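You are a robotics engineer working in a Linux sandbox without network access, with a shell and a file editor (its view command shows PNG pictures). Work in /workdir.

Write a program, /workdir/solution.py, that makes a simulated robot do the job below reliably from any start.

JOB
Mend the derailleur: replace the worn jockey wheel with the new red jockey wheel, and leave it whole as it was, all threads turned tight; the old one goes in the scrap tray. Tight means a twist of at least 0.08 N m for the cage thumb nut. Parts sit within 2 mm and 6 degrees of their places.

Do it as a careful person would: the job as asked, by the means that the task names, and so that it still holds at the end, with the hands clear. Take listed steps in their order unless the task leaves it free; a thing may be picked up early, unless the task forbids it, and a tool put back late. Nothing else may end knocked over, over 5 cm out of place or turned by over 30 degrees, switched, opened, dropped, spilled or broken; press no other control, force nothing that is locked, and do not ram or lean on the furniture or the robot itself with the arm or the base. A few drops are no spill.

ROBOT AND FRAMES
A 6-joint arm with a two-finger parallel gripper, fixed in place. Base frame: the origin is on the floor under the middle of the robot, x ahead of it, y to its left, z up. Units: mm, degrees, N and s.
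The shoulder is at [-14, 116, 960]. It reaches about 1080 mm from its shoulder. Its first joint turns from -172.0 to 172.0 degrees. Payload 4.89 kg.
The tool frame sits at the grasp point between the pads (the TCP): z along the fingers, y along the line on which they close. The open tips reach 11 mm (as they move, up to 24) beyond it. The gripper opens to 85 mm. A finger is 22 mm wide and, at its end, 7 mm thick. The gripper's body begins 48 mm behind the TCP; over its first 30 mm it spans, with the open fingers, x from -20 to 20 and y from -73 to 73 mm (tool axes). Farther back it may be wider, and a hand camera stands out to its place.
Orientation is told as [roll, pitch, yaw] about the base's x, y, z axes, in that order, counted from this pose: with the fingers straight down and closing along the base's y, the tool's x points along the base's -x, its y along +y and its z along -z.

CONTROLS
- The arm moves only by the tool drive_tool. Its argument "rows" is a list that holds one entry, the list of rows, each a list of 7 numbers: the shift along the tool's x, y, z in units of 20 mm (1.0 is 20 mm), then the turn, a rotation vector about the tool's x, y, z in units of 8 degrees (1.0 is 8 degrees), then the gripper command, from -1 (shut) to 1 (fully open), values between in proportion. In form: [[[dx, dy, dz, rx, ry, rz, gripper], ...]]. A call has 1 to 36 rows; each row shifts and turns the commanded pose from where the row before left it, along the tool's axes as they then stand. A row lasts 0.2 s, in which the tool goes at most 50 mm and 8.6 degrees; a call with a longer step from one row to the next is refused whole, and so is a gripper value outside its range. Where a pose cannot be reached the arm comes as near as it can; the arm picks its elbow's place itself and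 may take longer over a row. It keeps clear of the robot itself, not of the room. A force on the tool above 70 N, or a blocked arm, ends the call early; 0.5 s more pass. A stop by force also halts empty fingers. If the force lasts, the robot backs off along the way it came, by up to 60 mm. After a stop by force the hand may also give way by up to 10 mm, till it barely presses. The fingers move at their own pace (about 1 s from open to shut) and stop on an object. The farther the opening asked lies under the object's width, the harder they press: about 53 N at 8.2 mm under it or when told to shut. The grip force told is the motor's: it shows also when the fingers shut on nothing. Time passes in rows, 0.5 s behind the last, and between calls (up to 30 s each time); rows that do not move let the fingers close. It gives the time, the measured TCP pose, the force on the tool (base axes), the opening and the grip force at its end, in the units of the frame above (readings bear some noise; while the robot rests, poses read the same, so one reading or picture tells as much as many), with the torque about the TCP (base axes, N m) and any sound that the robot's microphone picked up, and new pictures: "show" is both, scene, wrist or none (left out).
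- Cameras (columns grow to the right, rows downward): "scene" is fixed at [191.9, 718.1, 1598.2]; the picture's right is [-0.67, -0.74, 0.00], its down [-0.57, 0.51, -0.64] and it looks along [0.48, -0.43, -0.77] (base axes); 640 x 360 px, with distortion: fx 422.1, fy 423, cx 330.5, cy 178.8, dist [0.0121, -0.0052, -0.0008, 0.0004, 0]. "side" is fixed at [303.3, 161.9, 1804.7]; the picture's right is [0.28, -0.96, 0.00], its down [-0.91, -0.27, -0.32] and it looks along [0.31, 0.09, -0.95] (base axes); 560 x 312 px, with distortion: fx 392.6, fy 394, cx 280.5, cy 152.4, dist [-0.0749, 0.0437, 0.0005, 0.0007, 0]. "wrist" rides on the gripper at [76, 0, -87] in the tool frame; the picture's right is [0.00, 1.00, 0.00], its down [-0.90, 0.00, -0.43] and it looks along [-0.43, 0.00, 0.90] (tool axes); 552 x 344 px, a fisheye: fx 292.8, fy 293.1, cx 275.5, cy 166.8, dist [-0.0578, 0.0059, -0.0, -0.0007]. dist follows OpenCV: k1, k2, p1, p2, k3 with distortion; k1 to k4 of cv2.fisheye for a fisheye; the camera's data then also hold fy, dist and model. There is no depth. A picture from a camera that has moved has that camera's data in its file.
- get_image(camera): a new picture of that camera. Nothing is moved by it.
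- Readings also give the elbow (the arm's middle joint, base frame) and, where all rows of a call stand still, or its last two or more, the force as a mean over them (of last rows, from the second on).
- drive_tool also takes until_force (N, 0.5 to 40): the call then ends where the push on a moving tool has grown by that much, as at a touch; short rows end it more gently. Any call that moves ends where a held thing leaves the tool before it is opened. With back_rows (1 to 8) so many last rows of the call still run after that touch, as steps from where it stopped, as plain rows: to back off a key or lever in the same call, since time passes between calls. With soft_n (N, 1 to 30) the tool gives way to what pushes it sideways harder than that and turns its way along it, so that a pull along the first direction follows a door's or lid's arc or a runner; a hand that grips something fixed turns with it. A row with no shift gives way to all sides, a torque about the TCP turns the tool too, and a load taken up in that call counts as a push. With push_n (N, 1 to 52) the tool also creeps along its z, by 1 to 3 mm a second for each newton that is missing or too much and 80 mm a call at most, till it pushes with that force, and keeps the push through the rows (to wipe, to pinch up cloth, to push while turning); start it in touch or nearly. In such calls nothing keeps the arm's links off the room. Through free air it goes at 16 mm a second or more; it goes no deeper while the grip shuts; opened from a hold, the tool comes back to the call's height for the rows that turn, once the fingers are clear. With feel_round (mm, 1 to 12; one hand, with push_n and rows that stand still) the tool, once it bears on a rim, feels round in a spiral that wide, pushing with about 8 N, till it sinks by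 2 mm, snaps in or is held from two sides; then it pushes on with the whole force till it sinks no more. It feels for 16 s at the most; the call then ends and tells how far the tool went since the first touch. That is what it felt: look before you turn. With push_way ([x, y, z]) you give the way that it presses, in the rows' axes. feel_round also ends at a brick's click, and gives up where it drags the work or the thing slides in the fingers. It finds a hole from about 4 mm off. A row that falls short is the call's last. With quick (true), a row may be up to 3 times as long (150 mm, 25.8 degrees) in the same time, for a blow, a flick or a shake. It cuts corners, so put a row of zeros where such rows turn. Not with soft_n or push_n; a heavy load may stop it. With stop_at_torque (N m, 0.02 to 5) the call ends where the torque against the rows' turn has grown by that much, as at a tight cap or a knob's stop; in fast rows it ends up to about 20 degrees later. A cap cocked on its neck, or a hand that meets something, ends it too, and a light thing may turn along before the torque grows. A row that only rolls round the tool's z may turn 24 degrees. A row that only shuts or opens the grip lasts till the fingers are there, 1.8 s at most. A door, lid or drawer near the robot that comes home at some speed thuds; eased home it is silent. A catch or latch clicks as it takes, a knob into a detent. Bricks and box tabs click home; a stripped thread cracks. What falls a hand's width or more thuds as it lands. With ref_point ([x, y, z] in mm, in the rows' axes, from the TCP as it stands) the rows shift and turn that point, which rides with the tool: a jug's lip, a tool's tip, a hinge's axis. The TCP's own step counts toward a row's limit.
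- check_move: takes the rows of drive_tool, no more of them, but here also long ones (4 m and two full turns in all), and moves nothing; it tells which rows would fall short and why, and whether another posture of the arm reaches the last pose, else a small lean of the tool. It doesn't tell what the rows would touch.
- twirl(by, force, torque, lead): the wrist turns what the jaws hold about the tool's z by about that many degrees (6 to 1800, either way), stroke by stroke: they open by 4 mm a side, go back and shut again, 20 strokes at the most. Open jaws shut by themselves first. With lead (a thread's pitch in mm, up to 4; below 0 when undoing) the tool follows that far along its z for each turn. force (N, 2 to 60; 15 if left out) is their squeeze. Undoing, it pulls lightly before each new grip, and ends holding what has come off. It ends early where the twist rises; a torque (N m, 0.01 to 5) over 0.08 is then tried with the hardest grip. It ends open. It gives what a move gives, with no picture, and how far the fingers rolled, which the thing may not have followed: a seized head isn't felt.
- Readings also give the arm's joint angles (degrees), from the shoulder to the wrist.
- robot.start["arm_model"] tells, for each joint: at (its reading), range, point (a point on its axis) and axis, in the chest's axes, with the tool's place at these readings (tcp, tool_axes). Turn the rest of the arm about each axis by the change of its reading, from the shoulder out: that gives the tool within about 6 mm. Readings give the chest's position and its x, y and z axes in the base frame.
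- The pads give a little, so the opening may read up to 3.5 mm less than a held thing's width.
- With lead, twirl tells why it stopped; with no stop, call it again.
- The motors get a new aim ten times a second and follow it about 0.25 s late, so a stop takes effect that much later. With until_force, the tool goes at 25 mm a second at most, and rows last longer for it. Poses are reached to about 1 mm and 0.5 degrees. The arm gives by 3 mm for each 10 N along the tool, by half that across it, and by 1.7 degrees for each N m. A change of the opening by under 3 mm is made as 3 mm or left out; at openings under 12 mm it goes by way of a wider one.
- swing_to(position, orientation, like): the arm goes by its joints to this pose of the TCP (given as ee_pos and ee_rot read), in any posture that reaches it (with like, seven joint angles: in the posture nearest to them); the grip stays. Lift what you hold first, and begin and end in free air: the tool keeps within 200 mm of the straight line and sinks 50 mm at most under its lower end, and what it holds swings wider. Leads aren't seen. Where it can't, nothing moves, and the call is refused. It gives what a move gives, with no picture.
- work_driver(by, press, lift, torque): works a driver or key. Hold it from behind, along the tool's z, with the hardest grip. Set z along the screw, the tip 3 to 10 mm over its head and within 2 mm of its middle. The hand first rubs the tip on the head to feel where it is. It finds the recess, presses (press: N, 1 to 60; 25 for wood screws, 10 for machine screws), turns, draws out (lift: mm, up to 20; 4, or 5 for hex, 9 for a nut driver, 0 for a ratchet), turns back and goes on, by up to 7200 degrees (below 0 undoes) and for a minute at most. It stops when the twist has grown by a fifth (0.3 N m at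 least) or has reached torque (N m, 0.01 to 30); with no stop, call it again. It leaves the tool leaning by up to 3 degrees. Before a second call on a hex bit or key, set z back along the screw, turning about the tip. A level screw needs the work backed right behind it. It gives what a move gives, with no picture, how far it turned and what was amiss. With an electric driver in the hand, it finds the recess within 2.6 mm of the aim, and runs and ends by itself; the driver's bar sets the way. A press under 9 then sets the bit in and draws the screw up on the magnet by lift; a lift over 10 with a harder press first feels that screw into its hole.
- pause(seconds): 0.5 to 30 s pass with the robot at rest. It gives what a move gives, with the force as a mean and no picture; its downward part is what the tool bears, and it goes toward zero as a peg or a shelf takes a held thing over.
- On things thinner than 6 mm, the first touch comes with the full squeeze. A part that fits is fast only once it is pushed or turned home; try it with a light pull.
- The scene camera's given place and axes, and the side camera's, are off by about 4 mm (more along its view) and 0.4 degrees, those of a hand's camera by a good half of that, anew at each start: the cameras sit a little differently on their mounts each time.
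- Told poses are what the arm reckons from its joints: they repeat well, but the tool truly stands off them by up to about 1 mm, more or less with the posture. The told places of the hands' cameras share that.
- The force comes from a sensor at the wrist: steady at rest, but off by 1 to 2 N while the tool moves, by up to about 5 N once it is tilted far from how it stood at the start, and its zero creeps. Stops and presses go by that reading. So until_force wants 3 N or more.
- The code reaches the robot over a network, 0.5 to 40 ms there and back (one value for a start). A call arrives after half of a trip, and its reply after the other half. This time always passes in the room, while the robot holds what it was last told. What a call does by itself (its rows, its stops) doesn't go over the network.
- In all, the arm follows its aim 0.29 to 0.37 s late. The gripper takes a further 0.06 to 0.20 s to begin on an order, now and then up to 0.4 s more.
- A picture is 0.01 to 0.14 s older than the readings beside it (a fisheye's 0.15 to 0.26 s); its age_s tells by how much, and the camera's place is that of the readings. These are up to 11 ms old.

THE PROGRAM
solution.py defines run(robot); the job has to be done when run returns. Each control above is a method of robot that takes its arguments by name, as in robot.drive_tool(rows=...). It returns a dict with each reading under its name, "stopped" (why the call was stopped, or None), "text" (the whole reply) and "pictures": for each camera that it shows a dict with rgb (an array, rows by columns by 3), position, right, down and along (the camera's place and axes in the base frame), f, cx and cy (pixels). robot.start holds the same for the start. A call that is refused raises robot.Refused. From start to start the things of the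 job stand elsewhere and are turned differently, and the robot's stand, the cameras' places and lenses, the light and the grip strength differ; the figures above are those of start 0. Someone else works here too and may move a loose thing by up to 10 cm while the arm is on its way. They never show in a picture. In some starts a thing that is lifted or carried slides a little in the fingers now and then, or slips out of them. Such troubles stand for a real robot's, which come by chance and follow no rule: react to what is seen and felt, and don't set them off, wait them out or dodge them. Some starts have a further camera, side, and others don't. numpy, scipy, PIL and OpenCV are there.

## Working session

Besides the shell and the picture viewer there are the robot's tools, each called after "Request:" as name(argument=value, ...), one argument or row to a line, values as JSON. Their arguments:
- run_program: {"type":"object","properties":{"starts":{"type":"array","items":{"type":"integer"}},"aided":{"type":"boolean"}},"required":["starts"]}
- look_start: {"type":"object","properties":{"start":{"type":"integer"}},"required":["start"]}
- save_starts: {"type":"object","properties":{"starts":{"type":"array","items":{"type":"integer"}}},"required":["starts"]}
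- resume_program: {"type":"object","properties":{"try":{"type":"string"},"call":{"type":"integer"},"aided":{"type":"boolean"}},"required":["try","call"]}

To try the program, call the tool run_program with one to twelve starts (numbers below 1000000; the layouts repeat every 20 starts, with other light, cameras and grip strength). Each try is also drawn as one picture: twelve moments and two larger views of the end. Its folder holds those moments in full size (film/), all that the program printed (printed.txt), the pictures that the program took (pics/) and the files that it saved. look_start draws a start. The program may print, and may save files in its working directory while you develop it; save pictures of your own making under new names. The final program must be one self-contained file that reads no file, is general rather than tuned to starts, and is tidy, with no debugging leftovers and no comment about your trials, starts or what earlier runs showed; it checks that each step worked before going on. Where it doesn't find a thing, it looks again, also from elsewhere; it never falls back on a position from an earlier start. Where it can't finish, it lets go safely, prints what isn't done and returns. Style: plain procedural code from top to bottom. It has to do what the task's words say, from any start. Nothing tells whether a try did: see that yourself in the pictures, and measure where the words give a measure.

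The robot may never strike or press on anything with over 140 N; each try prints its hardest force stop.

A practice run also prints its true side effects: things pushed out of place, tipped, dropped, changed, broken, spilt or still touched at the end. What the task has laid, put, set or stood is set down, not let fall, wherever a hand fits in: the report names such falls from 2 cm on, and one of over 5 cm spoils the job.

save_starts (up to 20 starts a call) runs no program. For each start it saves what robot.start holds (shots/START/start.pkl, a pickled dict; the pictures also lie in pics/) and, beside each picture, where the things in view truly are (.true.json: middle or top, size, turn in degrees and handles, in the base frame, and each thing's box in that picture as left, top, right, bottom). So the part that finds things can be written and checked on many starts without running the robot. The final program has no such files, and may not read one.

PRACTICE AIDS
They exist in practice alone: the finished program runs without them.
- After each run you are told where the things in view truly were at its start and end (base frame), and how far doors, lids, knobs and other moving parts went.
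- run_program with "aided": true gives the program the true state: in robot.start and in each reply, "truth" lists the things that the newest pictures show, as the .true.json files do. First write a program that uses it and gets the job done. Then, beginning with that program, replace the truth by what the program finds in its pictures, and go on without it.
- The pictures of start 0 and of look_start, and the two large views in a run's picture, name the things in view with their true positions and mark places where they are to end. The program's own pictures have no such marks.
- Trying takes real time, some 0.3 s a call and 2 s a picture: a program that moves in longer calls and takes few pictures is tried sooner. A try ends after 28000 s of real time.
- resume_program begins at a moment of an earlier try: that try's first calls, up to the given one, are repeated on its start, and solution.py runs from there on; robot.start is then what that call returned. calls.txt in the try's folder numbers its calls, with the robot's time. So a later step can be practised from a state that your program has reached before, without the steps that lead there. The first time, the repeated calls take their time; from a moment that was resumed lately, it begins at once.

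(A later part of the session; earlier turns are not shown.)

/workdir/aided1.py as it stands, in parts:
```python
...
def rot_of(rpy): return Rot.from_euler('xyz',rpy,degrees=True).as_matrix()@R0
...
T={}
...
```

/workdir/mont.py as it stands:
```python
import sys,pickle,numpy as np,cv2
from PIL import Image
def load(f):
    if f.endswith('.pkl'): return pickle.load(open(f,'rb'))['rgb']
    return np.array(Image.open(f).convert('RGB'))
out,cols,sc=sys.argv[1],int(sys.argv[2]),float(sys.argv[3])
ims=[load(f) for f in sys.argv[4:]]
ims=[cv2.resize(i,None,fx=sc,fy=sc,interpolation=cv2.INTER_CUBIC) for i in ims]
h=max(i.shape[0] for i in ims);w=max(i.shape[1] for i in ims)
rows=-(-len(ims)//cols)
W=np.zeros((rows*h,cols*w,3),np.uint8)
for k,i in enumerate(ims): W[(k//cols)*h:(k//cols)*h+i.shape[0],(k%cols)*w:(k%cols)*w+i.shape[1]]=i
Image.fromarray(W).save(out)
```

Request:
run_program(
  starts=[1,2,3,4,5,6,10,15],
  aided=true,
)

```text
start 1: the program ran to its end; ended at 965 s after 151 calls; force stops 0; side effects: none; picture: runs/009_start1/film.png
truly, at the start (base frame, mm): black jockey wheel middle [580.0, 337.0, 810.0], turned -90.0 degrees; red jockey wheel middle [575.0, 500.0, 768.0], turned -90.0 degrees; cage plate middle [580.0, 300.0, 815.0], turned -90.0 degrees; cage thumb nut middle [580.0, 337.0, 824.0], turned -90.0 degrees; cage thumb nut middle [580.0, 263.0, 824.0], turned -90.0 degrees; worn jockey wheel middle [580.0, 263.0, 810.0], turned -90.0 degrees; scrap top [585.0, 75.0, 756.0], turned -90.0 degrees; scrap tray middle [585.0, 75.0, 766.0], turned -90.0 degrees; derailleur leaflet middle [863.0, 66.0, 873.0], turned -85.0 degrees
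truly, at the end (base frame, mm): black jockey wheel middle [580.0, 337.0, 810.0], turned -101.0 degrees; red jockey wheel middle [580.0, 263.0, 810.0], turned -90.0 degrees; cage plate middle [580.0, 300.0, 815.0], turned -91.0 degrees; cage thumb nut middle [580.0, 337.0, 824.0], turned -88.0 degrees; cage thumb nut middle [580.0, 263.0, 824.0], turned -91.0 degrees; worn jockey wheel middle [585.0, 75.0, 760.0], turned -90.0 degrees; scrap top [585.0, 75.0, 756.0], turned -90.0 degrees; derailleur in its jig middle [580.0, 300.0, 790.0], turned -90.0 degrees; derailleur board middle [565.0, 300.0, 754.0], turned -90.0 degrees; scrap tray middle [585.0, 75.0, 766.0], turned -90.0 degrees; carton leaflet middle [889.0, 530.0, 873.0], turned -90.0 degrees; derailleur leaflet middle [863.0, 66.0, 873.0], turned -85.0 degrees
6.3 337.1 779.5 r -0.2 0.0 -0.2 F -0.76 0.19 -0.11 T -0.01 -0.1 0.02 gap 18.8 gf 31.3 
  LOOK 36 nutheld black [580.0, 337.0, 810.0] -101.0 0; red [580.0, 263.0, 810.0] -90.0 0; plate [580.0, 300.0, 815.0] -91.0 0; nut [476.0, 337.0, 759.0] -93.0 0; nut [580.0, 263.0, 824.0] -91.0 0; worn [585.0, 75.0, 760.0] -90.0 0; scrap [585.0, 75.0, 766.0] -90.0 0
move t 786.5 p 476.2 337.3 864.5 r -0.2 0.0 -0.2 F -0.7 -0.3 -0.8 T 0.04 -0.07 0.0 gap 18.8 gf 31.2 
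move t 788.0 p 580.2 336.9 864.6 r -0.2 0.0 -0.2 F -0.9 0.1 -0.2 T -0.04 -0.11 0.0 gap 18.8 gf 31.5 
  LOOK 37 nutheld black [580.0, 337.0, 810.0] -101.0 0; red [580.0, 263.0, 810.0] -90.0 0; plate [580.0, 300.0, 815.0] -91.0 0; nut [580.0, 336.0, 844.0] -93.0 0; nut [580.0, 263.0, 824.0] -91.0 0; worn [585.0, 75.0, 760.0] -90.0 0; scrap [585.0, 75.0, 766.0] -90.0 0
move t 789.2 p 580.4 338.4 858.8 r -0.2 0.0 -0.2 F -1.1 0.1 0.2 T -0.03 -0.15 0.0 gap 18.8 gf 32.0 
move t 791.3 p 580.4 338.0 854.4 r -0.2 0.0 -0.2 F -0.8 -0.2 -0.7 T -0.03 -0.11 0.01 gap 18.8 gf 31.3 stopped in row 8: the force on the tool changed by as much as was asked; the commanded pose now lies on the row's line, as far along as the tool got
feel t 796.5 p 580.4 337.4 849.6 r 0.2 -0.2 -0.2 F -1.68 -1.19 4.52 T -0.04 -0.11 0.0 gap 18.8 gf 30.6 the tool went since the first touch: [0.0, -0.1, -0.1] | stopped in row 3: it sank and bears again, or is held from two sides; the commanded pose is now the measured one
twirl t 862.1 p 580.0 337.4 849.1 r -0.2 -0.8 -129.9 F -0.82 -0.03 0.26 T -0.08 -0.05 0.0 gap 28.4 gf 0.1 fingers rolled: 1030.0 | strokes: 7
twirl t 925.7 p 580.5 337.3 847.8 r -0.8 -0.4 -129.6 F -0.79 -0.04 -0.07 T -0.03 -0.1 0.0 gap 28.4 gf 0.1 fingers rolled: 900.0 | strokes: 6
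twirl t 961.7 p 580.7 337.3 847.5 r -0.6 0.8 -20.0 F -0.82 -0.24 -0.12 T 0.03 -0.09 0.01 gap 28.4 gf 0.1 fingers rolled: 212.0 | strokes: 4 | stopped: the twist at the wrist rose to the torque asked for
move t 963.2 p 580.4 337.6 887.1 r -0.6 0.8 -20.0 F -0.7 -0.7 -0.8 T 0.1 -0.09 0.01 gap 28.4 gf 0.1 
move t 964.3 p 580.4 337.5 887.1 r 0.3 0.2 -10.0 F -0.6 0.3 -0.4 T -0.05 -0.06 0.0 gap 28.4 gf 0.1 
move t 965.4 p 580.4 337.5 887.2 r 0.3 0.2 0.0 F -0.9 -0.1 -0.6 T 0.0 -0.12 0.01 gap 28.4 gf 0.1 
  LOOK 38 nuton black [580.0, 337.0, 810.0] -101.0 0; red [580.0, 263.0, 810.0] -90.0 0; plate [580.0, 300.0, 815.0] -91.0 0; nut [580.0, 337.0, 824.0] -88.0 0; nut [580.0, 263.0, 824.0] -91.0 0; worn [585.0, 75.0, 760.0] -90.0 0; scrap [585.0, 75.0, 766.0] -90.0 0

start 2: the program ran to its end; ended at 477 s after 60 calls; force stops 0; side effects: none; picture: runs/009_start2/film.png
truly, at the start (base frame, mm): black jockey wheel middle [630.0, 387.0, 810.0], turned -90.0 degrees; red jockey wheel middle [625.0, 550.0, 768.0], turned -90.0 degrees; cage plate middle [630.0, 350.0, 815.0], turned -90.0 degrees; cage thumb nut middle [630.0, 387.0, 824.0], turned -90.0 degrees; cage thumb nut middle [630.0, 313.0, 824.0], turned -90.0 degrees; worn jockey wheel middle [630.0, 313.0, 810.0], turned -90.0 degrees; scrap top [635.0, 125.0, 756.0], turned -90.0 degrees; scrap tray middle [635.0, 125.0, 766.0], turned -90.0 degrees; derailleur in its jig middle [630.0, 350.0, 790.0], turned -90.0 degrees; derailleur board middle [615.0, 350.0, 754.0], turned -90.0 degrees; derailleur leaflet middle [892.0, 24.0, 873.0], turned -91.0 degrees
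truly, at the end (base frame, mm): black jockey wheel middle [630.0, 387.0, 810.0], turned -90.0 degrees; red jockey wheel middle [625.0, 550.0, 768.0], turned -90.0 degrees; cage plate middle [533.0, 547.0, 765.0], turned -87.0 degrees; cage thumb nut middle [526.0, 387.0, 759.0], turned -90.0 degrees; cage thumb nut middle [526.0, 313.0, 759.0], turned -89.0 degrees; worn jockey wheel middle [630.0, 313.0, 810.0], turned -90.0 degrees; scrap top [635.0, 125.0, 756.0], turned -90.0 degrees; derailleur in its jig middle [630.0, 350.0, 790.0], turned -90.0 degrees; derailleur board middle [615.0, 350.0, 754.0], turned -90.0 degrees; carton leaflet middle [939.0, 580.0, 873.0], turned -90.0 degrees
LOOK 13 plateon black [630.0, 387.0, 810.0] -90.0 0; red [625.0, 550.0, 768.0] -90.0 0; plate [630.0, 350.0, 815.0] -90.0 0; nut [526.0, 387.0, 759.0] -90.0 0; nut [526.0, 313.0, 759.0] -89.0 0; worn [630.0, 313.0, 810.0] -90.0 0; scrap [635.0, 125.0, 766.0] -90.0 0
move t 465.2 p 630.2 349.5 844.3 r 0.5 -0.1 89.5 F 0.4 0.8 -0.1 T -0.11 0.04 0.02 gap 30.0 gf 0.0 
move t 466.7 p 630.1 349.5 836.9 r 0.5 -0.1 89.5 F 0.4 0.1 0.0 T -0.04 0.06 0.02 gap 30.0 gf 0.1 
grip t 468.6 p 629.9 349.5 836.9 r 0.5 -0.1 89.5 F 0.26 0.22 -0.03 T -0.08 0.07 0.02 gap 16.0 gf 25.7 
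  LOOK 14 plateheld black [630.0, 387.0, 810.0] -90.0 0; red [625.0, 550.0, 768.0] -90.0 0; plate [630.0, 350.0, 815.0] -91.0 0; nut [526.0, 387.0, 759.0] -90.0 0; nut [526.0, 313.0, 759.0] -89.0 0; worn [630.0, 313.0, 810.0] -90.0 0; scrap [635.0, 125.0, 766.0] -90.0 0
move t 471.1 p 630.2 349.8 861.4 r 0.5 -0.1 89.5 F 0.4 0.4 -0.6 T -0.05 0.06 0.01 gap 16.0 gf 26.1 
  LOOK 15 plateheld black [630.0, 387.0, 810.0] -90.0 0; red [625.0, 550.0, 768.0] -90.0 0; plate [630.0, 350.0, 840.0] -91.0 0; nut [526.0, 387.0, 759.0] -90.0 0; nut [526.0, 313.0, 759.0] -89.0 0; worn [630.0, 313.0, 810.0] -90.0 0; scrap [635.0, 125.0, 766.0] -90.0 0
move t 473.1 p 532.7 550.7 862.6 r 0.0 0.0 89.5 F 0.6 0.4 0.1 T -0.05 0.07 0.02 gap 10.0 gf 0.0 stopped in row 6: the held thing left the tool; the commanded pose is now the measured one
LOST clock: 473.1
ee_pos: [532.7, 550.7, 862.6]
ee_rot: [0.0, 0.0, 89.5]
wrist_force: [0.6, 0.4, 0.1]
ft_torque: [-0.05, 0.07, 0.02]
finger_gap: 10.0
grasp_force: 0.0
joint angles: [38.7, 39.0, 0.0, 79.2, 118.3, 90.0, -50.8]
elbow: [265.0, 172.9, 1289.9]
joints allow a turn about the tool's z of: [220.0, -120.0]
chest position: [-0.0, 0.2, 960.0]
chest axes: [[1.0, 0.0001, 0.0], [-0.0001, 1.0, 0.0], [0.0, 0.0, 1.0]]
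stopped in row 6: the held thing left the tool; the commanded pose is now the measured one
  LOOK 16 lost black [630.0, 387.0, 810.0] -90.0 0; red [625.0, 550.0, 768.0] -90.0 0; plate [533.0, 547.0, 765.0] -87.0 0; nut [526.0, 387.0, 759.0] -90.0 0; nut [526.0, 313.0, 759.0] -89.0 0; worn [630.0, 313.0, 810.0] -90.0 0; scrap [635.0, 125.0, 766.0] -90.0 0
move t 477.4 p 532.6 550.1 922.2 r -0.2 -0.2 89.5 F 0.4 0.0 0.0 T 0.0 0.04 0.01 gap 84.8 gf 0.1 
  LOOK 17 lost2 black [630.0, 387.0, 810.0] -90.0 0; red [625.0, 550.0, 768.0] -90.0 0; plate [533.0, 547.0, 765.0] -87.0 0; nut [526.0, 387.0, 759.0] -90.0 0; nut [526.0, 313.0, 759.0] -89.0 0; worn [630.0, 313.0, 810.0] -90.0 0

start 3: the program ran to its end; ended at 906 s after 146 calls; force stops 0; side effects: none; picture: runs/009_start3/film.png
truly, at the start (base frame, mm): black jockey wheel middle [680.0, 337.0, 810.0], turned -90.0 degrees; red jockey wheel middle [675.0, 500.0, 768.0], turned -90.0 degrees; cage plate middle [680.0, 300.0, 815.0], turned -90.0 degrees; cage thumb nut middle [680.0, 337.0, 824.0], turned -90.0 degrees; cage thumb nut middle [680.0, 263.0, 824.0], turned -90.0 degrees; worn jockey wheel middle [680.0, 263.0, 810.0], turned -90.0 degrees; scrap top [685.0, 75.0, 756.0], turned -90.0 degrees
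truly, at the end (base frame, mm): black jockey wheel middle [680.0, 337.0, 810.0], turned -90.0 degrees; red jockey wheel middle [680.0, 263.0, 810.0], turned -89.0 degrees; cage plate middle [680.0, 300.0, 815.0], turned -90.0 degrees; cage thumb nut middle [680.0, 337.0, 824.0], turned -88.0 degrees; cage thumb nut middle [680.0, 263.0, 824.0], turned -87.0 degrees; worn jockey wheel middle [685.0, 76.0, 760.0], turned -90.0 degrees; scrap top [685.0, 75.0, 756.0], turned -90.0 degrees; derailleur in its jig middle [680.0, 300.0, 790.0], turned -90.0 degrees; derailleur board middle [665.0, 300.0, 754.0], turned -90.0 degrees; scrap tray middle [685.0, 75.0, 766.0], turned -90.0 degrees; carton leaflet middle [989.0, 530.0, 873.0], turned -90.0 degrees; derailleur leaflet middle [963.0, 73.0, 873.0], turned -87.0 degrees
nut [680.0, 263.0, 824.0] -87.0 0; worn [685.0, 76.0, 760.0] -90.0 0; scrap [685.0, 75.0, 766.0] -90.0 0
move t 732.5 p 576.2 337.5 790.9 r -0.1 0.2 -0.2 F 0.7 0.0 0.1 T 0.01 0.12 0.0 gap 28.9 gf 0.0 
move t 734.4 p 576.1 337.3 779.7 r -0.1 0.3 -0.2 F 0.3 0.6 0.6 T -0.08 0.04 0.01 gap 28.9 gf 0.2 
grip t 735.7 p 576.1 337.2 779.6 r -0.1 0.3 -0.2 F 0.4 0.46 0.7 T -0.06 0.06 0.0 gap 18.7 gf 20.1 
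  LOOK 36 nutheld black [680.0, 337.0, 810.0] -90.0 0; red [680.0, 263.0, 810.0] -89.0 0; plate [680.0, 300.0, 815.0] -90.0 0; nut [576.0, 337.0, 759.0] -88.0 0; nut [680.0, 263.0, 824.0] -87.0 0; worn [685.0, 76.0, 760.0] -90.0 0; scrap [685.0, 75.0, 766.0] -90.0 0
move t 737.0 p 575.2 337.2 865.4 r -0.1 0.3 -0.2 F 0.5 0.2 -0.7 T -0.04 0.09 -0.02 gap 18.7 gf 20.7 
move t 738.5 p 680.3 337.0 864.8 r 0.1 0.0 -0.2 F 0.3 -0.2 0.0 T 0.01 0.05 0.01 gap 18.7 gf 21.1 
  LOOK 37 nutheld black [680.0, 337.0, 810.0] -90.0 0; red [680.0, 263.0, 810.0] -89.0 0; plate [680.0, 300.0, 815.0] -90.0 0; nut [680.0, 337.0, 844.0] -88.0 0; nut [680.0, 263.0, 824.0] -87.0 0; worn [685.0, 76.0, 760.0] -90.0 0; scrap [685.0, 75.0, 766.0] -90.0 0
move t 739.6 p 680.0 337.0 858.8 r 0.1 0.1 -0.2 F 0.1 0.0 0.7 T 0.01 0.01 0.0 gap 18.7 gf 21.0 
move t 742.2 p 680.4 337.0 849.9 r 0.0 0.1 -0.2 F 0.4 0.2 0.4 T -0.05 0.1 0.0 gap 18.7 gf 20.8 stopped in row 10: the force on the tool changed by as much as was asked; the commanded pose now lies on the row's line, as far along as the tool got
twirl t 805.9 p 680.0 337.0 847.4 r 0.6 0.0 -130.3 F 0.64 0.48 0.89 T -0.08 0.09 -0.01 gap 28.9 gf 0.1 fingers rolled: 1030.0 | strokes: 7
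twirl t 866.7 p 680.0 336.8 845.2 r -0.2 -0.4 -130.4 F 0.3 0.28 0.14 T -0.02 0.04 -0.01 gap 28.9 gf 0.1 fingers rolled: 900.0 | strokes: 6
twirl t 902.2 p 679.5 336.5 844.5 r 0.1 0.2 24.4 F 0.82 1.53 0.44 T -0.17 0.14 0.0 gap 28.9 gf 0.2 fingers rolled: 232.0 | strokes: 4 | stopped: the twist at the wrist rose to the torque asked for
move t 903.6 p 679.0 336.4 884.9 r 0.1 0.2 24.4 F 0.4 0.2 0.2 T -0.02 0.08 -0.01 gap 28.9 gf 0.0 
move t 904.7 p 680.0 337.1 884.9 r 0.1 0.2 11.9 F 0.4 0.7 0.1 T -0.1 0.07 0.0 gap 28.9 gf 0.1 
move t 905.8 p 679.9 336.9 885.2 r 0.1 0.2 0.0 F 0.4 0.9 0.4 T -0.13 0.07 0.0 gap 28.9 gf 0.1 
  LOOK 38 nuton black [680.0, 337.0, 810.0] -90.0 0; red [680.0, 263.0, 810.0] -89.0 0; plate [680.0, 300.0, 815.0] -90.0 0; nut [680.0, 337.0, 824.0] -88.0 0; nut [680.0, 263.0, 824.0] -87.0 0; worn [685.0, 76.0, 760.0] -90.0 0; scrap [685.0, 75.0, 766.0] -90.0 0

start 4: the program ran to its end; ended at 940 s after 148 calls; force stops 0; side effects: none; picture: runs/009_start4/film.png
truly, at the start (base frame, mm): black jockey wheel middle [630.0, 387.0, 810.0], turned -90.0 degrees; red jockey wheel middle [625.0, 550.0, 768.0], turned -90.0 degrees; cage plate middle [630.0, 350.0, 815.0], turned -90.0 degrees; cage thumb nut middle [630.0, 387.0, 824.0], turned -90.0 degrees; cage thumb nut middle [630.0, 313.0, 824.0], turned -90.0 degrees; worn jockey wheel middle [630.0, 313.0, 810.0], turned -90.0 degrees; scrap top [635.0, 125.0, 756.0], turned -90.0 degrees
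truly, at the end (base frame, mm): black jockey wheel middle [630.0, 386.0, 810.0], turned -90.0 degrees; red jockey wheel middle [629.0, 312.0, 810.0], turned -90.0 degrees; cage plate middle [630.0, 350.0, 815.0], turned -90.0 degrees; cage thumb nut middle [630.0, 387.0, 824.0], turned -85.0 degrees; cage thumb nut middle [630.0, 313.0, 824.0], turned -87.0 degrees; worn jockey wheel middle [635.0, 125.0, 760.0], turned -90.0 degrees; scrap top [635.0, 125.0, 756.0], turned -90.0 degrees; derailleur in its jig middle [630.0, 350.0, 790.0], turned -90.0 degrees; derailleur board middle [615.0, 350.0, 754.0], turned -90.0 degrees; scrap tray middle [635.0, 125.0, 766.0], turned -90.0 degrees; carton leaflet middle [939.0, 580.0, 873.0], turned -90.0 degrees; derailleur leaflet middle [903.0, 76.0, 873.0], turned -90.0 degrees
] -87.0 0; worn [635.0, 125.0, 760.0] -90.0 0; scrap [635.0, 125.0, 766.0] -90.0 0
move t 760.9 p 524.9 387.7 790.1 r -0.2 0.0 -0.2 F 0.0 0.4 1.4 T -0.05 0.04 0.0 gap 28.4 gf 0.0 
move t 762.8 p 524.8 387.8 779.5 r -0.2 0.1 -0.2 F 0.0 0.3 1.3 T -0.05 0.04 0.0 gap 28.4 gf 0.0 
grip t 765.0 p 524.7 387.8 779.5 r -0.2 0.1 -0.2 F -0.26 0.53 1.55 T -0.06 0.0 0.0 gap 18.7 gf 40.8 
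  LOOK 36 nutheld black [630.0, 386.0, 810.0] -90.0 0; red [630.0, 313.0, 810.0] -90.0 0; plate [630.0, 350.0, 815.0] -90.0 0; nut [525.0, 387.0, 759.0] -90.0 0; nut [630.0, 313.0, 824.0] -87.0 0; worn [635.0, 125.0, 760.0] -90.0 0; scrap [635.0, 125.0, 766.0] -90.0 0
move t 766.3 p 524.6 387.5 864.5 r -0.2 0.1 -0.2 F 0.7 0.2 0.5 T -0.05 0.13 -0.01 gap 18.7 gf 41.5 
move t 767.8 p 629.9 387.4 864.6 r -0.2 0.1 -0.2 F 0.2 0.4 0.3 T -0.08 0.06 -0.01 gap 18.7 gf 40.4 
  LOOK 37 nutheld black [630.0, 386.0, 810.0] -90.0 0; red [630.0, 313.0, 810.0] -90.0 0; plate [630.0, 350.0, 815.0] -90.0 0; nut [631.0, 387.0, 844.0] -90.0 0; nut [630.0, 313.0, 824.0] -87.0 0; worn [635.0, 125.0, 760.0] -90.0 0; scrap [635.0, 125.0, 766.0] -90.0 0
move t 768.9 p 629.2 387.1 858.8 r -0.2 0.1 -0.2 F 0.0 0.2 1.0 T -0.03 0.05 0.0 gap 18.7 gf 40.7 
move t 771.5 p 629.1 387.3 850.0 r -0.2 0.1 -0.2 F -0.4 0.1 2.1 T 0.05 0.0 0.0 gap 18.7 gf 40.8 stopped in row 11: the force on the tool changed by as much as was asked; the commanded pose now lies on the row's line, as far along as the tool got
twirl t 836.1 p 629.5 387.0 848.3 r 0.2 -0.1 -130.0 F -0.04 0.26 0.84 T -0.05 0.03 0.0 gap 28.8 gf 0.0 fingers rolled: 1030.0 | strokes: 7
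twirl t 899.5 p 629.6 386.8 846.1 r -0.4 0.4 -129.8 F 0.25 0.56 0.29 T -0.08 0.11 -0.01 gap 28.8 gf 0.0 fingers rolled: 900.0 | strokes: 6
twirl t 936.4 p 630.0 387.2 845.4 r 0.1 -0.2 28.3 F 0.16 0.62 0.42 T -0.12 0.07 0.0 gap 28.4 gf 0.0 fingers rolled: 250.0 | strokes: 4 | stopped: the twist at the wrist rose to the torque asked for
move t 937.9 p 630.2 387.2 885.4 r 0.1 -0.2 28.3 F -0.1 0.5 1.0 T -0.09 0.03 -0.01 gap 28.4 gf 0.0 
move t 939.0 p 630.2 387.1 885.5 r 0.1 -0.1 14.5 F -0.4 0.9 0.5 T -0.14 0.0 -0.02 gap 28.4 gf 0.0 
move t 940.1 p 630.1 387.1 885.6 r 0.2 -0.1 0.4 F 0.1 0.8 0.5 T -0.13 0.07 -0.01 gap 28.4 gf 0.2 
  LOOK 38 nuton black [630.0, 386.0, 810.0] -90.0 0; red [629.0, 312.0, 810.0] -90.0 0; plate [630.0, 350.0, 815.0] -90.0 0; nut [630.0, 387.0, 824.0] -85.0 0; nut [630.0, 313.0, 824.0] -87.0 0; worn [635.0, 125.0, 760.0] -90.0 0; scrap [635.0, 125.0, 766.0] -90.0 0

start 5: the program ran to its end; ended at 491 s after 61 calls; force stops 0; side effects: none; picture: runs/009_start5/film.png
truly, at the start (base frame, mm): black jockey wheel middle [630.0, 387.0, 810.0], turned -90.0 degrees; red jockey wheel middle [625.0, 550.0, 768.0], turned -90.0 degrees; cage plate middle [630.0, 350.0, 815.0], turned -90.0 degrees; cage thumb nut middle [630.0, 387.0, 824.0], turned -90.0 degrees; cage thumb nut middle [630.0, 313.0, 824.0], turned -90.0 degrees; worn jockey wheel middle [630.0, 313.0, 810.0], turned -90.0 degrees; scrap top [635.0, 125.0, 756.0], turned -90.0 degrees; derailleur board middle [615.0, 350.0, 754.0], turned -90.0 degrees; derailleur in its jig middle [630.0, 350.0, 790.0], turned -90.0 degrees
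truly, at the end (base frame, mm): black jockey wheel middle [630.0, 387.0, 810.0], turned -90.0 degrees; red jockey wheel middle [625.0, 550.0, 768.0], turned -90.0 degrees; cage plate middle [531.0, 550.0, 765.0], turned -90.0 degrees; cage thumb nut middle [524.0, 387.0, 759.0], turned -86.0 degrees; cage thumb nut middle [525.0, 313.0, 759.0], turned -87.0 degrees; worn jockey wheel middle [630.0, 313.0, 810.0], turned -90.0 degrees; scrap top [635.0, 125.0, 756.0], turned -90.0 degrees; derailleur in its jig middle [630.0, 350.0, 790.0], turned -90.0 degrees; derailleur board middle [615.0, 350.0, 754.0], turned -90.0 degrees; carton leaflet middle [939.0, 580.0, 873.0], turned -90.0 degrees
 0.1 
  LOOK 13 plateon black [630.0, 387.0, 810.0] -90.0 0; red [625.0, 550.0, 768.0] -90.0 0; plate [630.0, 350.0, 815.0] -90.0 0; nut [524.0, 387.0, 759.0] -86.0 0; nut [525.0, 313.0, 759.0] -87.0 0; worn [630.0, 313.0, 810.0] -90.0 0; scrap [635.0, 125.0, 766.0] -90.0 0
move t 479.6 p 630.3 349.8 844.5 r 0.3 -0.1 89.7 F 0.0 0.3 0.7 T -0.05 -0.02 0.03 gap 30.0 gf 0.1 
move t 481.1 p 630.3 349.9 836.7 r 0.3 -0.1 89.7 F 0.4 0.3 0.7 T -0.06 0.02 0.02 gap 30.0 gf 0.0 
grip t 483.2 p 630.5 349.9 836.7 r 0.3 -0.1 89.7 F 0.57 0.06 0.51 T 0.0 0.03 0.02 gap 16.0 gf 33.5 
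  LOOK 14 plateheld black [630.0, 387.0, 810.0] -90.0 0; red [625.0, 550.0, 768.0] -90.0 0; plate [630.0, 350.0, 815.0] -90.0 0; nut [524.0, 387.0, 759.0] -86.0 0; nut [525.0, 313.0, 759.0] -87.0 0; worn [630.0, 313.0, 810.0] -90.0 0; scrap [635.0, 125.0, 766.0] -90.0 0
move t 485.7 p 630.1 350.0 861.8 r 0.3 -0.1 89.7 F 0.6 0.3 -0.6 T -0.04 0.07 0.01 gap 16.0 gf 33.4 
  LOOK 15 plateheld black [630.0, 387.0, 810.0] -90.0 0; red [625.0, 550.0, 768.0] -90.0 0; plate [630.0, 350.0, 841.0] -90.0 0; nut [524.0, 387.0, 759.0] -86.0 0; nut [525.0, 313.0, 759.0] -87.0 0; worn [630.0, 313.0, 810.0] -90.0 0; scrap [635.0, 125.0, 766.0] -90.0 0
move t 487.7 p 532.1 549.8 862.4 r 0.1 0.2 89.7 F 0.6 -0.1 0.3 T 0.0 0.05 0.01 gap 9.9 gf 0.1 stopped in row 6: the held thing left the tool; the commanded pose is now the measured one
LOST clock: 487.7
ee_pos: [532.1, 549.8, 862.4]
ee_rot: [0.1, 0.2, 89.7]
wrist_force: [0.6, -0.1, 0.3]
ft_torque: [0.0, 0.05, 0.01]
finger_gap: 9.9
grasp_force: 0.1
joint angles: [38.7, 39.1, 0.0, 79.1, 118.0, 90.1, -51.0]
elbow: [265.0, 173.1, 1290.0]
joints allow a turn about the tool's z of: [220.0, -120.0]
chest position: [0.0, -0.1, 960.1]
chest axes: [[1.0, 0.0001, 0.0], [-0.0001, 1.0, 0.0], [0.0, 0.0, 1.0]]
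stopped in row 6: the held thing left the tool; the commanded pose is now the measured one
  LOOK 16 lost black [630.0, 387.0, 810.0] -90.0 0; red [625.0, 550.0, 768.0] -90.0 0; plate [531.0, 550.0, 765.0] -90.0 0; nut [524.0, 387.0, 759.0] -86.0 0; nut [525.0, 313.0, 759.0] -87.0 0; worn [630.0, 313.0, 810.0] -90.0 0; scrap [635.0, 125.0, 766.0] -90.0 0
move t 491.3 p 532.2 549.6 922.8 r -0.1 0.0 89.7 F 0.2 0.0 0.0 T -0.01 0.0 0.0 gap 82.5 gf 0.1 
  LOOK 17 lost2 black [630.0, 387.0, 810.0] -90.0 0; red [625.0, 550.0, 768.0] -90.0 0; plate [531.0, 550.0, 765.0] -90.0 0; nut [524.0, 387.0, 759.0] -86.0 0; nut [525.0, 313.0, 759.0] -87.0 0; worn [630.0, 313.0, 810.0] -90.0 0

start 6: the program ran to its end; ended at 915 s after 147 calls; force stops 0; side effects: none; picture: runs/009_start6/film.png
truly, at the start (base frame, mm): black jockey wheel middle [630.0, 387.0, 810.0], turned -90.0 degrees; red jockey wheel middle [625.0, 550.0, 768.0], turned -90.0 degrees; cage plate middle [630.0, 350.0, 815.0], turned -90.0 degrees; cage thumb nut middle [630.0, 387.0, 824.0], turned -90.0 degrees; cage thumb nut middle [630.0, 313.0, 824.0], turned -90.0 degrees; worn jockey wheel middle [630.0, 313.0, 810.0], turned -90.0 degrees; scrap top [635.0, 125.0, 756.0], turned -90.0 degrees; scrap tray middle [635.0, 125.0, 766.0], turned -90.0 degrees; derailleur leaflet middle [899.0, 49.0, 873.0], turned -93.0 degrees; derailleur in its jig middle [630.0, 350.0, 790.0], turned -90.0 degrees; derailleur board middle [615.0, 350.0, 754.0], turned -90.0 degrees
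truly, at the end (base frame, mm): black jockey wheel middle [630.0, 386.0, 810.0], turned -90.0 degrees; red jockey wheel middle [630.0, 313.0, 810.0], turned -90.0 degrees; cage plate middle [630.0, 349.0, 815.0], turned -91.0 degrees; cage thumb nut middle [630.0, 387.0, 824.0], turned -85.0 degrees; cage thumb nut middle [630.0, 313.0, 824.0], turned -87.0 degrees; worn jockey wheel middle [635.0, 124.0, 760.0], turned -90.0 degrees; scrap top [635.0, 125.0, 756.0], turned -90.0 degrees; derailleur in its jig middle [630.0, 350.0, 790.0], turned -90.0 degrees; derailleur board middle [615.0, 350.0, 754.0], turned -90.0 degrees; scrap tray middle [635.0, 125.0, 766.0], turned -90.0 degrees; carton leaflet middle [939.0, 580.0, 873.0], turned -90.0 degrees; derailleur leaflet middle [899.0, 49.0, 873.0], turned -93.0 degrees
.3 p 525.4 387.5 780.1 r 0.2 -0.1 -0.1 F 1.18 0.54 0.05 T -0.09 0.13 -0.02 gap 18.8 gf 24.6 
  LOOK 36 nutheld black [630.0, 387.0, 810.0] -90.0 0; red [630.0, 313.0, 810.0] -90.0 0; plate [630.0, 350.0, 815.0] -91.0 0; nut [525.0, 387.0, 759.0] -87.0 0; nut [630.0, 313.0, 824.0] -87.0 0; worn [635.0, 124.0, 760.0] -90.0 0; scrap [635.0, 125.0, 766.0] -90.0 0
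move t 740.6 p 524.8 387.2 865.0 r 0.1 0.0 -0.1 F 0.9 1.0 -0.6 T -0.15 0.11 -0.04 gap 18.8 gf 25.2 
move t 742.0 p 630.7 387.1 865.0 r 0.2 -0.1 -0.1 F 0.4 1.2 -0.2 T -0.18 0.02 -0.03 gap 18.8 gf 25.0 
  LOOK 37 nutheld black [630.0, 387.0, 810.0] -90.0 0; red [630.0, 313.0, 810.0] -90.0 0; plate [630.0, 350.0, 815.0] -91.0 0; nut [631.0, 387.0, 844.0] -87.0 0; nut [630.0, 313.0, 824.0] -87.0 0; worn [635.0, 124.0, 760.0] -90.0 0; scrap [635.0, 125.0, 766.0] -90.0 0
move t 743.1 p 629.0 386.8 858.4 r 0.1 0.0 -0.1 F 0.8 -0.1 -0.2 T 0.04 0.07 -0.02 gap 18.8 gf 25.1 
move t 745.0 p 629.4 387.1 855.3 r 0.2 -0.1 -0.1 F 0.8 1.3 -1.4 T -0.13 -0.01 -0.03 gap 18.8 gf 25.2 stopped in row 7: the force on the tool changed by as much as was asked; the commanded pose now lies on the row's line, as far along as the tool got
feel t 749.8 p 629.2 387.5 850.5 r 0.5 -0.4 -0.5 F 0.11 0.93 3.77 T -0.07 0.08 -0.15 gap 18.8 gf 24.5 the tool went since the first touch: [-0.2, -0.1, -0.1] | stopped in row 3: it sank and bears again, or is held from two sides; the commanded pose is now the measured one
twirl t 812.2 p 629.0 387.2 848.7 r 0.7 0.3 -130.4 F 1.16 0.6 -0.21 T -0.06 0.16 -0.03 gap 28.3 gf 0.0 fingers rolled: 1030.0 | strokes: 7
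twirl t 875.8 p 629.2 387.3 847.3 r 0.4 0.2 -130.7 F 0.95 -0.22 -0.56 T 0.04 0.09 -0.03 gap 26.3 gf 0.1 fingers rolled: 900.0 | strokes: 6
twirl t 911.7 p 629.1 387.4 846.6 r -0.5 -0.9 18.8 F 0.85 0.81 -0.36 T -0.15 0.05 -0.03 gap 27.2 gf 0.1 fingers rolled: 242.0 | strokes: 4 | stopped: the twist at the wrist rose to the torque asked for
move t 913.1 p 629.1 387.7 886.7 r -0.5 -0.9 18.8 F 1.0 0.0 -1.1 T -0.01 0.12 -0.04 gap 30.0 gf 0.1 
move t 914.2 p 629.3 387.5 886.9 r -0.2 0.2 9.4 F 1.3 0.9 0.1 T -0.13 0.14 -0.05 gap 30.0 gf 0.1 
move t 915.2 p 629.4 387.5 886.9 r -0.2 0.2 0.0 F 0.6 0.3 -0.4 T -0.04 0.06 -0.05 gap 30.0 gf 0.2 
  LOOK 38 nuton black [630.0, 386.0, 810.0] -90.0 0; red [630.0, 313.0, 810.0] -90.0 0; plate [630.0, 349.0, 815.0] -91.0 0; nut [630.0, 387.0, 824.0] -85.0 0; nut [630.0, 313.0, 824.0] -87.0 0; worn [635.0, 124.0, 760.0] -90.0 0; scrap [635.0, 125.0, 766.0] -90.0 0

start 10: the program ran to its end; ended at 460 s after 47 calls; force stops 0; side effects: none; picture: runs/009_start10/film.png
truly, at the start (base frame, mm): black jockey wheel middle [680.0, 387.0, 810.0], turned -90.0 degrees; red jockey wheel middle [675.0, 550.0, 768.0], turned -90.0 degrees; cage plate middle [680.0, 350.0, 815.0], turned -90.0 degrees; cage thumb nut middle [680.0, 387.0, 824.0], turned -90.0 degrees; cage thumb nut middle [680.0, 313.0, 824.0], turned -90.0 degrees; worn jockey wheel middle [680.0, 313.0, 810.0], turned -90.0 degrees; scrap top [685.0, 125.0, 756.0], turned -90.0 degrees
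truly, at the end (base frame, mm): black jockey wheel middle [680.0, 387.0, 810.0], turned -90.0 degrees; red jockey wheel middle [675.0, 550.0, 768.0], turned -90.0 degrees; cage plate middle [680.0, 350.0, 815.0], turned -90.0 degrees; cage thumb nut middle [575.0, 387.0, 759.0], turned -34.0 degrees; cage thumb nut middle [576.0, 312.0, 759.0], turned -90.0 degrees; worn jockey wheel middle [680.0, 313.0, 810.0], turned -90.0 degrees; scrap top [685.0, 125.0, 756.0], turned -90.0 degrees; derailleur board middle [665.0, 350.0, 754.0], turned -90.0 degrees; derailleur in its jig middle [680.0, 350.0, 790.0], turned -90.0 degrees; scrap tray middle [685.0, 125.0, 766.0], turned -90.0 degrees; carton leaflet middle [989.0, 580.0, 873.0], turned -90.0 degrees
ap 28.9 gf 0.0 fingers rolled: -720.0 | strokes: 5
twirl t 446.0 p 679.7 387.0 856.4 r -0.8 0.4 170.0 F 1.3 0.9 0.4 T -0.15 0.19 -0.01 gap 18.8 gf 39.9 fingers rolled: -180.0 | strokes: 2 | stopped: it has come off its thread and is still held
  LOOK 10 nutoff black [680.0, 387.0, 810.0] -90.0 0; red [675.0, 550.0, 768.0] -90.0 0; plate [680.0, 350.0, 815.0] -90.0 0; nut [680.0, 387.0, 834.0] 81.0 2; nut [576.0, 312.0, 759.0] -90.0 0; worn [680.0, 313.0, 810.0] -90.0 0; scrap [685.0, 125.0, 766.0] -90.0 0
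move t 447.5 p 679.4 386.9 868.7 r -0.8 0.4 170.0 F 0.8 0.6 -0.3 T -0.1 0.11 -0.01 gap 18.8 gf 24.7 
move t 450.4 p 679.5 387.2 868.6 r 0.0 -0.1 84.9 F 1.1 0.6 0.4 T -0.08 0.14 -0.01 gap 18.8 gf 24.9 
move t 453.3 p 679.5 387.3 868.4 r -0.1 -0.2 0.1 F 0.8 1.1 0.5 T -0.15 0.12 0.0 gap 18.8 gf 25.0 
  LOOK 11 nutheld black [680.0, 387.0, 810.0] -90.0 0; red [675.0, 550.0, 768.0] -90.0 0; plate [680.0, 350.0, 815.0] -90.0 0; nut [679.0, 387.0, 846.0] -89.0 1; nut [576.0, 312.0, 759.0] -90.0 0; worn [680.0, 313.0, 810.0] -90.0 0; scrap [685.0, 125.0, 766.0] -90.0 0
move t 454.6 p 575.2 387.1 868.5 r -0.1 -0.2 0.1 F 1.2 0.5 0.4 T -0.07 0.19 0.0 gap 18.8 gf 24.5 
move t 455.7 p 575.0 386.9 790.2 r -0.1 -0.1 0.1 F 1.0 0.8 2.6 T -0.13 0.12 0.0 gap 11.6 gf 0.1 stopped in row 3: the held thing left the tool; the commanded pose is now the measured one
LOST clock: 455.7
ee_pos: [575.0, 386.9, 790.2]
ee_rot: [-0.1, -0.1, 0.1]
wrist_force: [1.0, 0.8, 2.6]
ft_torque: [-0.13, 0.12, 0.0]
finger_gap: 11.6
grasp_force: 0.1
joint angles: [24.9, 35.8, 0.0, 98.3, 134.2, 90.1, 24.9]
elbow: [281.9, 111.1, 1305.0]
joints allow a turn about the tool's z of: [150.0, -200.0]
chest position: [-0.0, 0.1, 960.0]
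chest axes: [[1.0, 0.0, 0.0], [0.0, 1.0, 0.0], [0.0, 0.0, 1.0]]
stopped in row 3: the held thing left the tool; the commanded pose is now the measured one
  LOOK 12 lost black [680.0, 387.0, 810.0] -90.0 0; red [675.0, 550.0, 768.0] -90.0 0; plate [680.0, 350.0, 815.0] -90.0 0; nut [575.0, 387.0, 759.0] -34.0 0; nut [576.0, 312.0, 759.0] -90.0 0; worn [680.0, 313.0, 810.0] -90.0 0; scrap [685.0, 125.0, 766.0] -90.0 0
move t 459.9 p 574.9 386.8 850.6 r -0.4 -0.1 0.1 F 1.5 1.0 -0.2 T -0.16 0.22 -0.01 gap 85.1 gf 0.1 
  LOOK 13 lost2 black [680.0, 387.0, 810.0] -90.0 0; red [675.0, 550.0, 768.0] -90.0 0; plate [680.0, 350.0, 815.0] -90.0 0; nut [575.0, 387.0, 759.0] -34.0 0; nut [576.0, 312.0, 759.0] -90.0 0; worn [680.0, 313.0, 810.0] -90.0 0; scrap [685.0, 125.0, 766.0] -90.0 0

start 15: the program ran to its end; ended at 918 s after 147 calls; force stops 0; side effects: none; picture: runs/009_start15/film.png
truly, at the start (base frame, mm): black jockey wheel middle [730.0, 337.0, 810.0], turned -90.0 degrees; red jockey wheel middle [725.0, 500.0, 768.0], turned -90.0 degrees; cage plate middle [730.0, 300.0, 815.0], turned -90.0 degrees; cage thumb nut middle [730.0, 337.0, 824.0], turned -90.0 degrees; cage thumb nut middle [730.0, 263.0, 824.0], turned -90.0 degrees; worn jockey wheel middle [730.0, 263.0, 810.0], turned -90.0 degrees; scrap top [735.0, 75.0, 756.0], turned -90.0 degrees
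truly, at the end (base frame, mm): black jockey wheel middle [730.0, 337.0, 810.0], turned -90.0 degrees; red jockey wheel middle [730.0, 263.0, 810.0], turned -90.0 degrees; cage plate middle [730.0, 300.0, 815.0], turned -91.0 degrees; cage thumb nut middle [730.0, 337.0, 824.0], turned -88.0 degrees; cage thumb nut middle [730.0, 263.0, 824.0], turned -85.0 degrees; worn jockey wheel middle [735.0, 74.0, 760.0], turned -90.0 degrees; scrap top [735.0, 75.0, 756.0], turned -90.0 degrees; derailleur in its jig middle [730.0, 300.0, 790.0], turned -90.0 degrees; derailleur board middle [715.0, 300.0, 754.0], turned -90.0 degrees; scrap tray middle [735.0, 75.0, 766.0], turned -90.0 degrees; carton leaflet middle [1039.0, 530.0, 873.0], turned -90.0 degrees; derailleur leaflet middle [1047.0, 60.0, 873.0], turned -76.0 degrees
5.0 0; worn [735.0, 74.0, 760.0] -90.0 0; scrap [735.0, 75.0, 766.0] -90.0 0
move t 745.2 p 626.6 336.0 789.8 r 0.0 0.0 -0.1 F 0.2 0.5 0.4 T -0.06 0.03 0.01 gap 30.5 gf 0.0 
move t 746.9 p 626.6 335.7 780.5 r 0.0 0.0 -0.1 F -0.1 0.1 0.4 T -0.01 -0.03 0.02 gap 30.5 gf 0.0 
grip t 748.1 p 626.2 335.8 780.6 r 0.0 -0.1 -0.1 F 0.26 -0.2 1.1 T -0.01 -0.07 0.01 gap 18.7 gf 26.5 
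  LOOK 36 nutheld black [730.0, 337.0, 810.0] -90.0 0; red [730.0, 263.0, 810.0] -90.0 0; plate [730.0, 300.0, 815.0] -91.0 0; nut [625.0, 336.0, 759.0] -89.0 0; nut [730.0, 263.0, 824.0] -85.0 0; worn [735.0, 74.0, 760.0] -90.0 0; scrap [735.0, 75.0, 766.0] -90.0 0
move t 749.4 p 625.9 336.4 864.9 r 0.0 0.0 -0.1 F 0.0 0.2 -0.3 T -0.01 0.0 0.02 gap 18.7 gf 25.9 
move t 750.8 p 730.6 336.5 865.3 r 0.0 0.0 -0.1 F -0.5 -0.2 0.1 T 0.03 -0.07 0.01 gap 18.7 gf 25.9 
  LOOK 37 nutheld black [730.0, 337.0, 810.0] -90.0 0; red [730.0, 263.0, 810.0] -90.0 0; plate [730.0, 300.0, 815.0] -91.0 0; nut [730.0, 336.0, 844.0] -89.0 0; nut [730.0, 263.0, 824.0] -85.0 0; worn [735.0, 74.0, 760.0] -90.0 0; scrap [735.0, 75.0, 766.0] -90.0 0
move t 751.9 p 730.8 337.5 859.2 r 0.0 0.0 -0.1 F 0.1 0.2 0.5 T -0.01 0.0 0.02 gap 18.7 gf 26.3 
move t 754.7 p 730.8 337.3 851.0 r 0.0 0.0 -0.1 F -0.1 0.3 0.6 T -0.05 -0.04 0.02 gap 18.7 gf 26.1 stopped in row 11: the force on the tool changed by as much as was asked; the commanded pose now lies on the row's line, as far along as the tool got
twirl t 817.4 p 729.6 337.6 849.2 r 0.3 -0.7 -130.1 F -0.21 0.06 0.13 T 0.0 -0.06 0.01 gap 28.8 gf 0.1 fingers rolled: 1030.0 | strokes: 7
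twirl t 878.8 p 729.8 337.6 847.2 r -0.7 -1.0 -130.0 F -0.17 0.19 -0.44 T -0.03 -0.04 0.02 gap 28.8 gf 0.0 fingers rolled: 900.0 | strokes: 6
twirl t 914.2 p 729.6 337.7 846.9 r -0.2 0.7 23.8 F -0.31 0.39 -0.67 T -0.04 -0.02 0.01 gap 28.8 gf 0.1 fingers rolled: 235.0 | strokes: 4 | stopped: the twist at the wrist rose to the torque asked for
move t 915.6 p 729.2 337.3 887.1 r -0.2 0.7 23.8 F -0.1 0.2 -0.9 T -0.04 -0.03 0.01 gap 28.8 gf 0.1 
move t 916.7 p 729.3 337.6 886.8 r -0.1 0.0 12.0 F 0.3 0.2 -0.5 T -0.02 0.04 0.0 gap 28.8 gf 0.0 
move t 917.7 p 729.3 338.2 886.4 r -0.2 0.0 0.0 F -0.2 0.2 -0.3 T -0.03 -0.03 0.01 gap 28.8 gf 0.0 
  LOOK 38 nuton black [730.0, 337.0, 810.0] -90.0 0; red [730.0, 263.0, 810.0] -90.0 0; plate [730.0, 300.0, 815.0] -91.0 0; nut [730.0, 337.0, 824.0] -88.0 0; nut [730.0, 263.0, 824.0] -85.0 0; worn [735.0, 74.0, 760.0] -90.0 0; scrap [735.0, 75.0, 766.0] -90.0 0
```

```bash
cd /workdir; ls runs; grep -c LOST runs/*/printed.txt
```

```text
002_start0
003_start0
004_start0
005_start0
006_start0
007_start0
008_start0
009_start1
009_start10
009_start15
009_start2
009_start3
009_start4
009_start5
009_start6
runs/002_start0/printed.txt:0
runs/003_start0/printed.txt:0
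runs/004_start0/printed.txt:0
runs/005_start0/printed.txt:0
runs/006_start0/printed.txt:0
runs/007_start0/printed.txt:0
runs/008_start0/printed.txt:0
runs/009_start1/printed.txt:0
runs/009_start10/printed.txt:1
runs/009_start15/printed.txt:0
runs/009_start2/printed.txt:1
runs/009_start3/printed.txt:0
runs/009_start4/printed.txt:0
runs/009_start5/printed.txt:1
runs/009_start6/printed.txt:0
```

```bash
cd /workdir
python3 - <<'E'
import pickle,glob,numpy as np
from base import rot_of
for s in (1,2,3,4,5,6,10,15):
    out=[]
    for f in sorted(glob.glob(f'runs/009_start{s}/snap_*.pkl')):
        n=f.split('snap_')[1][:-4]
        if 'held' in n or 'nutoff' in n:
            p=pickle.load(open(f,'rb')); key=n[4:].replace('held','').replace('off','')
            ts=[t for t in p['truth'] if key in t['name']]
            t=min(ts,key=lambda t:np.linalg.norm(np.array(t['centre'])-p['ee_pos']))
            d=rot_of(p['ee_rot']).T@(np.array(t['centre'])-p['ee_pos'])
            out.append(f"{n[1:7]}({d[0]:.0f},{d[1]:.0f},{d[2]:.0f},t{t['tilt']})")
    print(s,' '.join(out))
E
grep -n "LOOK" runs/009_start1/printed.txt | awk '{print $1,$3,$4,$5,$6,$7,$8,$9}' | awk '{if($8!=p)print; p=$8}'; grep -n "feel" runs/009*/printed.txt | sed 's/runs.009_//; s/printed.txt//; s/ r .* gf//; s/| stopped in row.*: it/it/' | cut -c1-150
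```

```text
1 07_nut(0,0,22,t1) 08_nut(-0,-0,22,t1) 09_nut(-0,-1,22,t1) 10_nut(-0,-0,24,t2) 11_nut(-1,0,24,t1) 12_nut(-1,-0,23,t1) 14_pla(0,-0,22,t0) 15_pla(0,-0,21,t0) 16_pla(-0,-1,21,t0) 18_wor(1,-0,18,t0) 19_wor(1,0,17,t0) 24_red(1,-0,18,t0) 25_red(2,0,18,t0) 28_pla(0,0,21,t0) 29_pla(1,-0,21,t0) 32_nut(-0,-1,21,t0) 33_nut(-0,-1,21,t0) 36_nut(0,-0,21,t0) 37_nut(0,-1,21,t0)
2 07_nut(-0,-0,23,t2) 08_nut(-1,-0,23,t1) 09_nut(-1,0,24,t1) 10_nut(-1,0,20,t0) 11_nut(-0,1,20,t1) 12_nut(-1,0,20,t1) 14_pla(-0,-0,22,t0) 15_pla(-0,0,21,t0)
3 07_nut(0,-1,20,t1) 08_nut(0,-0,20,t1) 09_nut(0,0,20,t1) 10_nut(-0,-0,20,t1) 11_nut(-0,-0,20,t1) 12_nut(0,-0,20,t1) 14_pla(-1,-1,21,t0) 15_pla(-1,-0,22,t0) 16_pla(-1,-0,21,t0) 18_wor(0,0,18,t0) 19_wor(-0,-0,18,t0) 24_red(1,0,17,t0) 25_red(1,0,16,t0) 28_pla(-0,0,23,t0) 29_pla(1,0,23,t0) 32_nut(1,0,21,t0) 33_nut(0,0,21,t0) 36_nut(-0,-0,21,t0) 37_nut(0,-0,21,t0)
4 07_nut(-0,0,25,t2) 08_nut(1,-0,25,t1) 09_nut(-0,-0,24,t1) 10_nut(-0,-0,22,t1) 11_nut(0,-0,22,t0) 12_nut(-1,0,22,t0) 14_pla(-0,0,22,t0) 15_pla(-1,-0,21,t0) 16_pla(0,-0,21,t0) 18_wor(0,-0,18,t0) 19_wor(1,-0,18,t0) 24_red(1,-1,17,t0) 25_red(1,-0,18,t0) 28_pla(-1,-0,20,t0) 29_pla(-1,0,21,t0) 32_nut(-0,-0,21,t0) 33_nut(0,-0,21,t0) 36_nut(-0,-1,21,t0) 37_nut(-1,-0,21,t0)
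5 07_nut(-1,-1,24,t1) 08_nut(0,0,24,t1) 09_nut(0,0,24,t1) 10_nut(-0,-0,21,t0) 11_nut(0,1,20,t0) 12_nut(1,0,20,t0) 14_pla(-0,0,22,t0) 15_pla(0,-0,21,t0)
6 07_nut(1,1,23,t1) 08_nut(0,-1,23,t1) 09_nut(-0,-0,22,t1) 10_nut(0,0,21,t1) 11_nut(-0,-0,20,t1) 12_nut(0,-0,20,t1) 14_pla(-1,-0,21,t0) 15_pla(-0,-0,21,t0) 16_pla(-0,-1,21,t0) 18_wor(1,-1,18,t0) 19_wor(1,-1,18,t0) 24_red(1,-1,17,t0) 25_red(1,-0,18,t0) 28_pla(-1,-0,23,t0) 29_pla(-1,-1,23,t1) 32_nut(-2,-1,21,t0) 33_nut(-1,-0,21,t0) 36_nut(0,-1,21,t0) 37_nut(-0,-0,21,t0)
10 07_nut(-0,0,22,t1) 08_nut(-1,-1,22,t1) 09_nut(-1,-1,22,t1) 10_nut(0,0,22,t2) 11_nut(1,-0,22,t1)
15 07_nut(1,0,22,t1) 08_nut(-1,-1,22,t1) 09_nut(-1,-1,22,t1) 10_nut(1,0,20,t0) 11_nut(-0,-1,19,t0) 12_nut(-1,-0,19,t0) 14_pla(-0,-0,20,t0) 15_pla(-0,-0,21,t0) 16_pla(0,-0,22,t0) 18_wor(-1,-1,18,t0) 19_wor(-0,-1,18,t0) 24_red(-0,-0,18,t0) 25_red(1,-1,18,t0) 28_pla(0,-0,21,t0) 29_pla(0,-0,21,t0) 32_nut(-1,0,21,t1) 33_nut(-1,-0,20,t1) 36_nut(1,0,22,t0) 37_nut(1,-1,21,t0)
3: 1 survey black [580.0, 337.0, 810.0] -90.0
112: 30 plateon black [580.0, 337.0, 810.0] -101.0
start1/:93:feel t 547.9 p 581.1 263.0 827.4 27.7 the tool went since the first touch: [-0.5, -0.2, -10.1] it sank and bears again, or is held from two
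start1/:109:feel t 585.9 p 579.9 301.0 835.7 28.8 the tool went since the first touch: [-0.4, -0.2, -3.3]
start1/:125:feel t 608.8 p 579.7 263.2 849.6 27.7 the tool went since the first touch: [-0.1, -0.1, -0.2] it sank and bears again, or is held from two
start1/:145:feel t 796.5 p 580.4 337.4 849.6 30.6 the tool went since the first touch: [0.0, -0.1, -0.1] it sank and bears again, or is held from two 
start15/:91:feel t 518.6 p 730.1 263.5 827.7 26.1 the tool went since the first touch: [-0.6, 0.1, -10.0] it sank and bears again, or is held from two
start15/:107:feel t 556.8 p 729.7 300.3 835.8 28.7 the tool went since the first touch: [0.2, -0.2, -2.8]
start3/:91:feel t 524.8 p 681.4 262.4 827.5 19.1 the tool went since the first touch: [0.3, -0.3, 0.0] it sank and bears again, or is held from two si
start4/:93:feel t 549.2 p 630.8 312.5 827.8 40.3 the tool went since the first touch: [-0.4, -0.8, -9.6] it sank and bears again, or is held from two 
start6/:106:feel t 550.6 p 629.5 349.0 837.3 24.6 the tool went since the first touch: [-0.2, -0.6, -1.3]
start6/:141:feel t 749.8 p 629.2 387.5 850.5 24.5 the tool went since the first touch: [-0.2, -0.1, -0.1] it sank and bears again, or is held from two
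```

```bash
cd /workdir && python3 mont.py v/m1.png 4 0.85 $(for s in 1 2 3 4 5 6 10 15; do ls runs/009_start$s/snap_001*.pkl runs/009_start$s/snap_004*.pkl; done)
```

```text
(no output)
```

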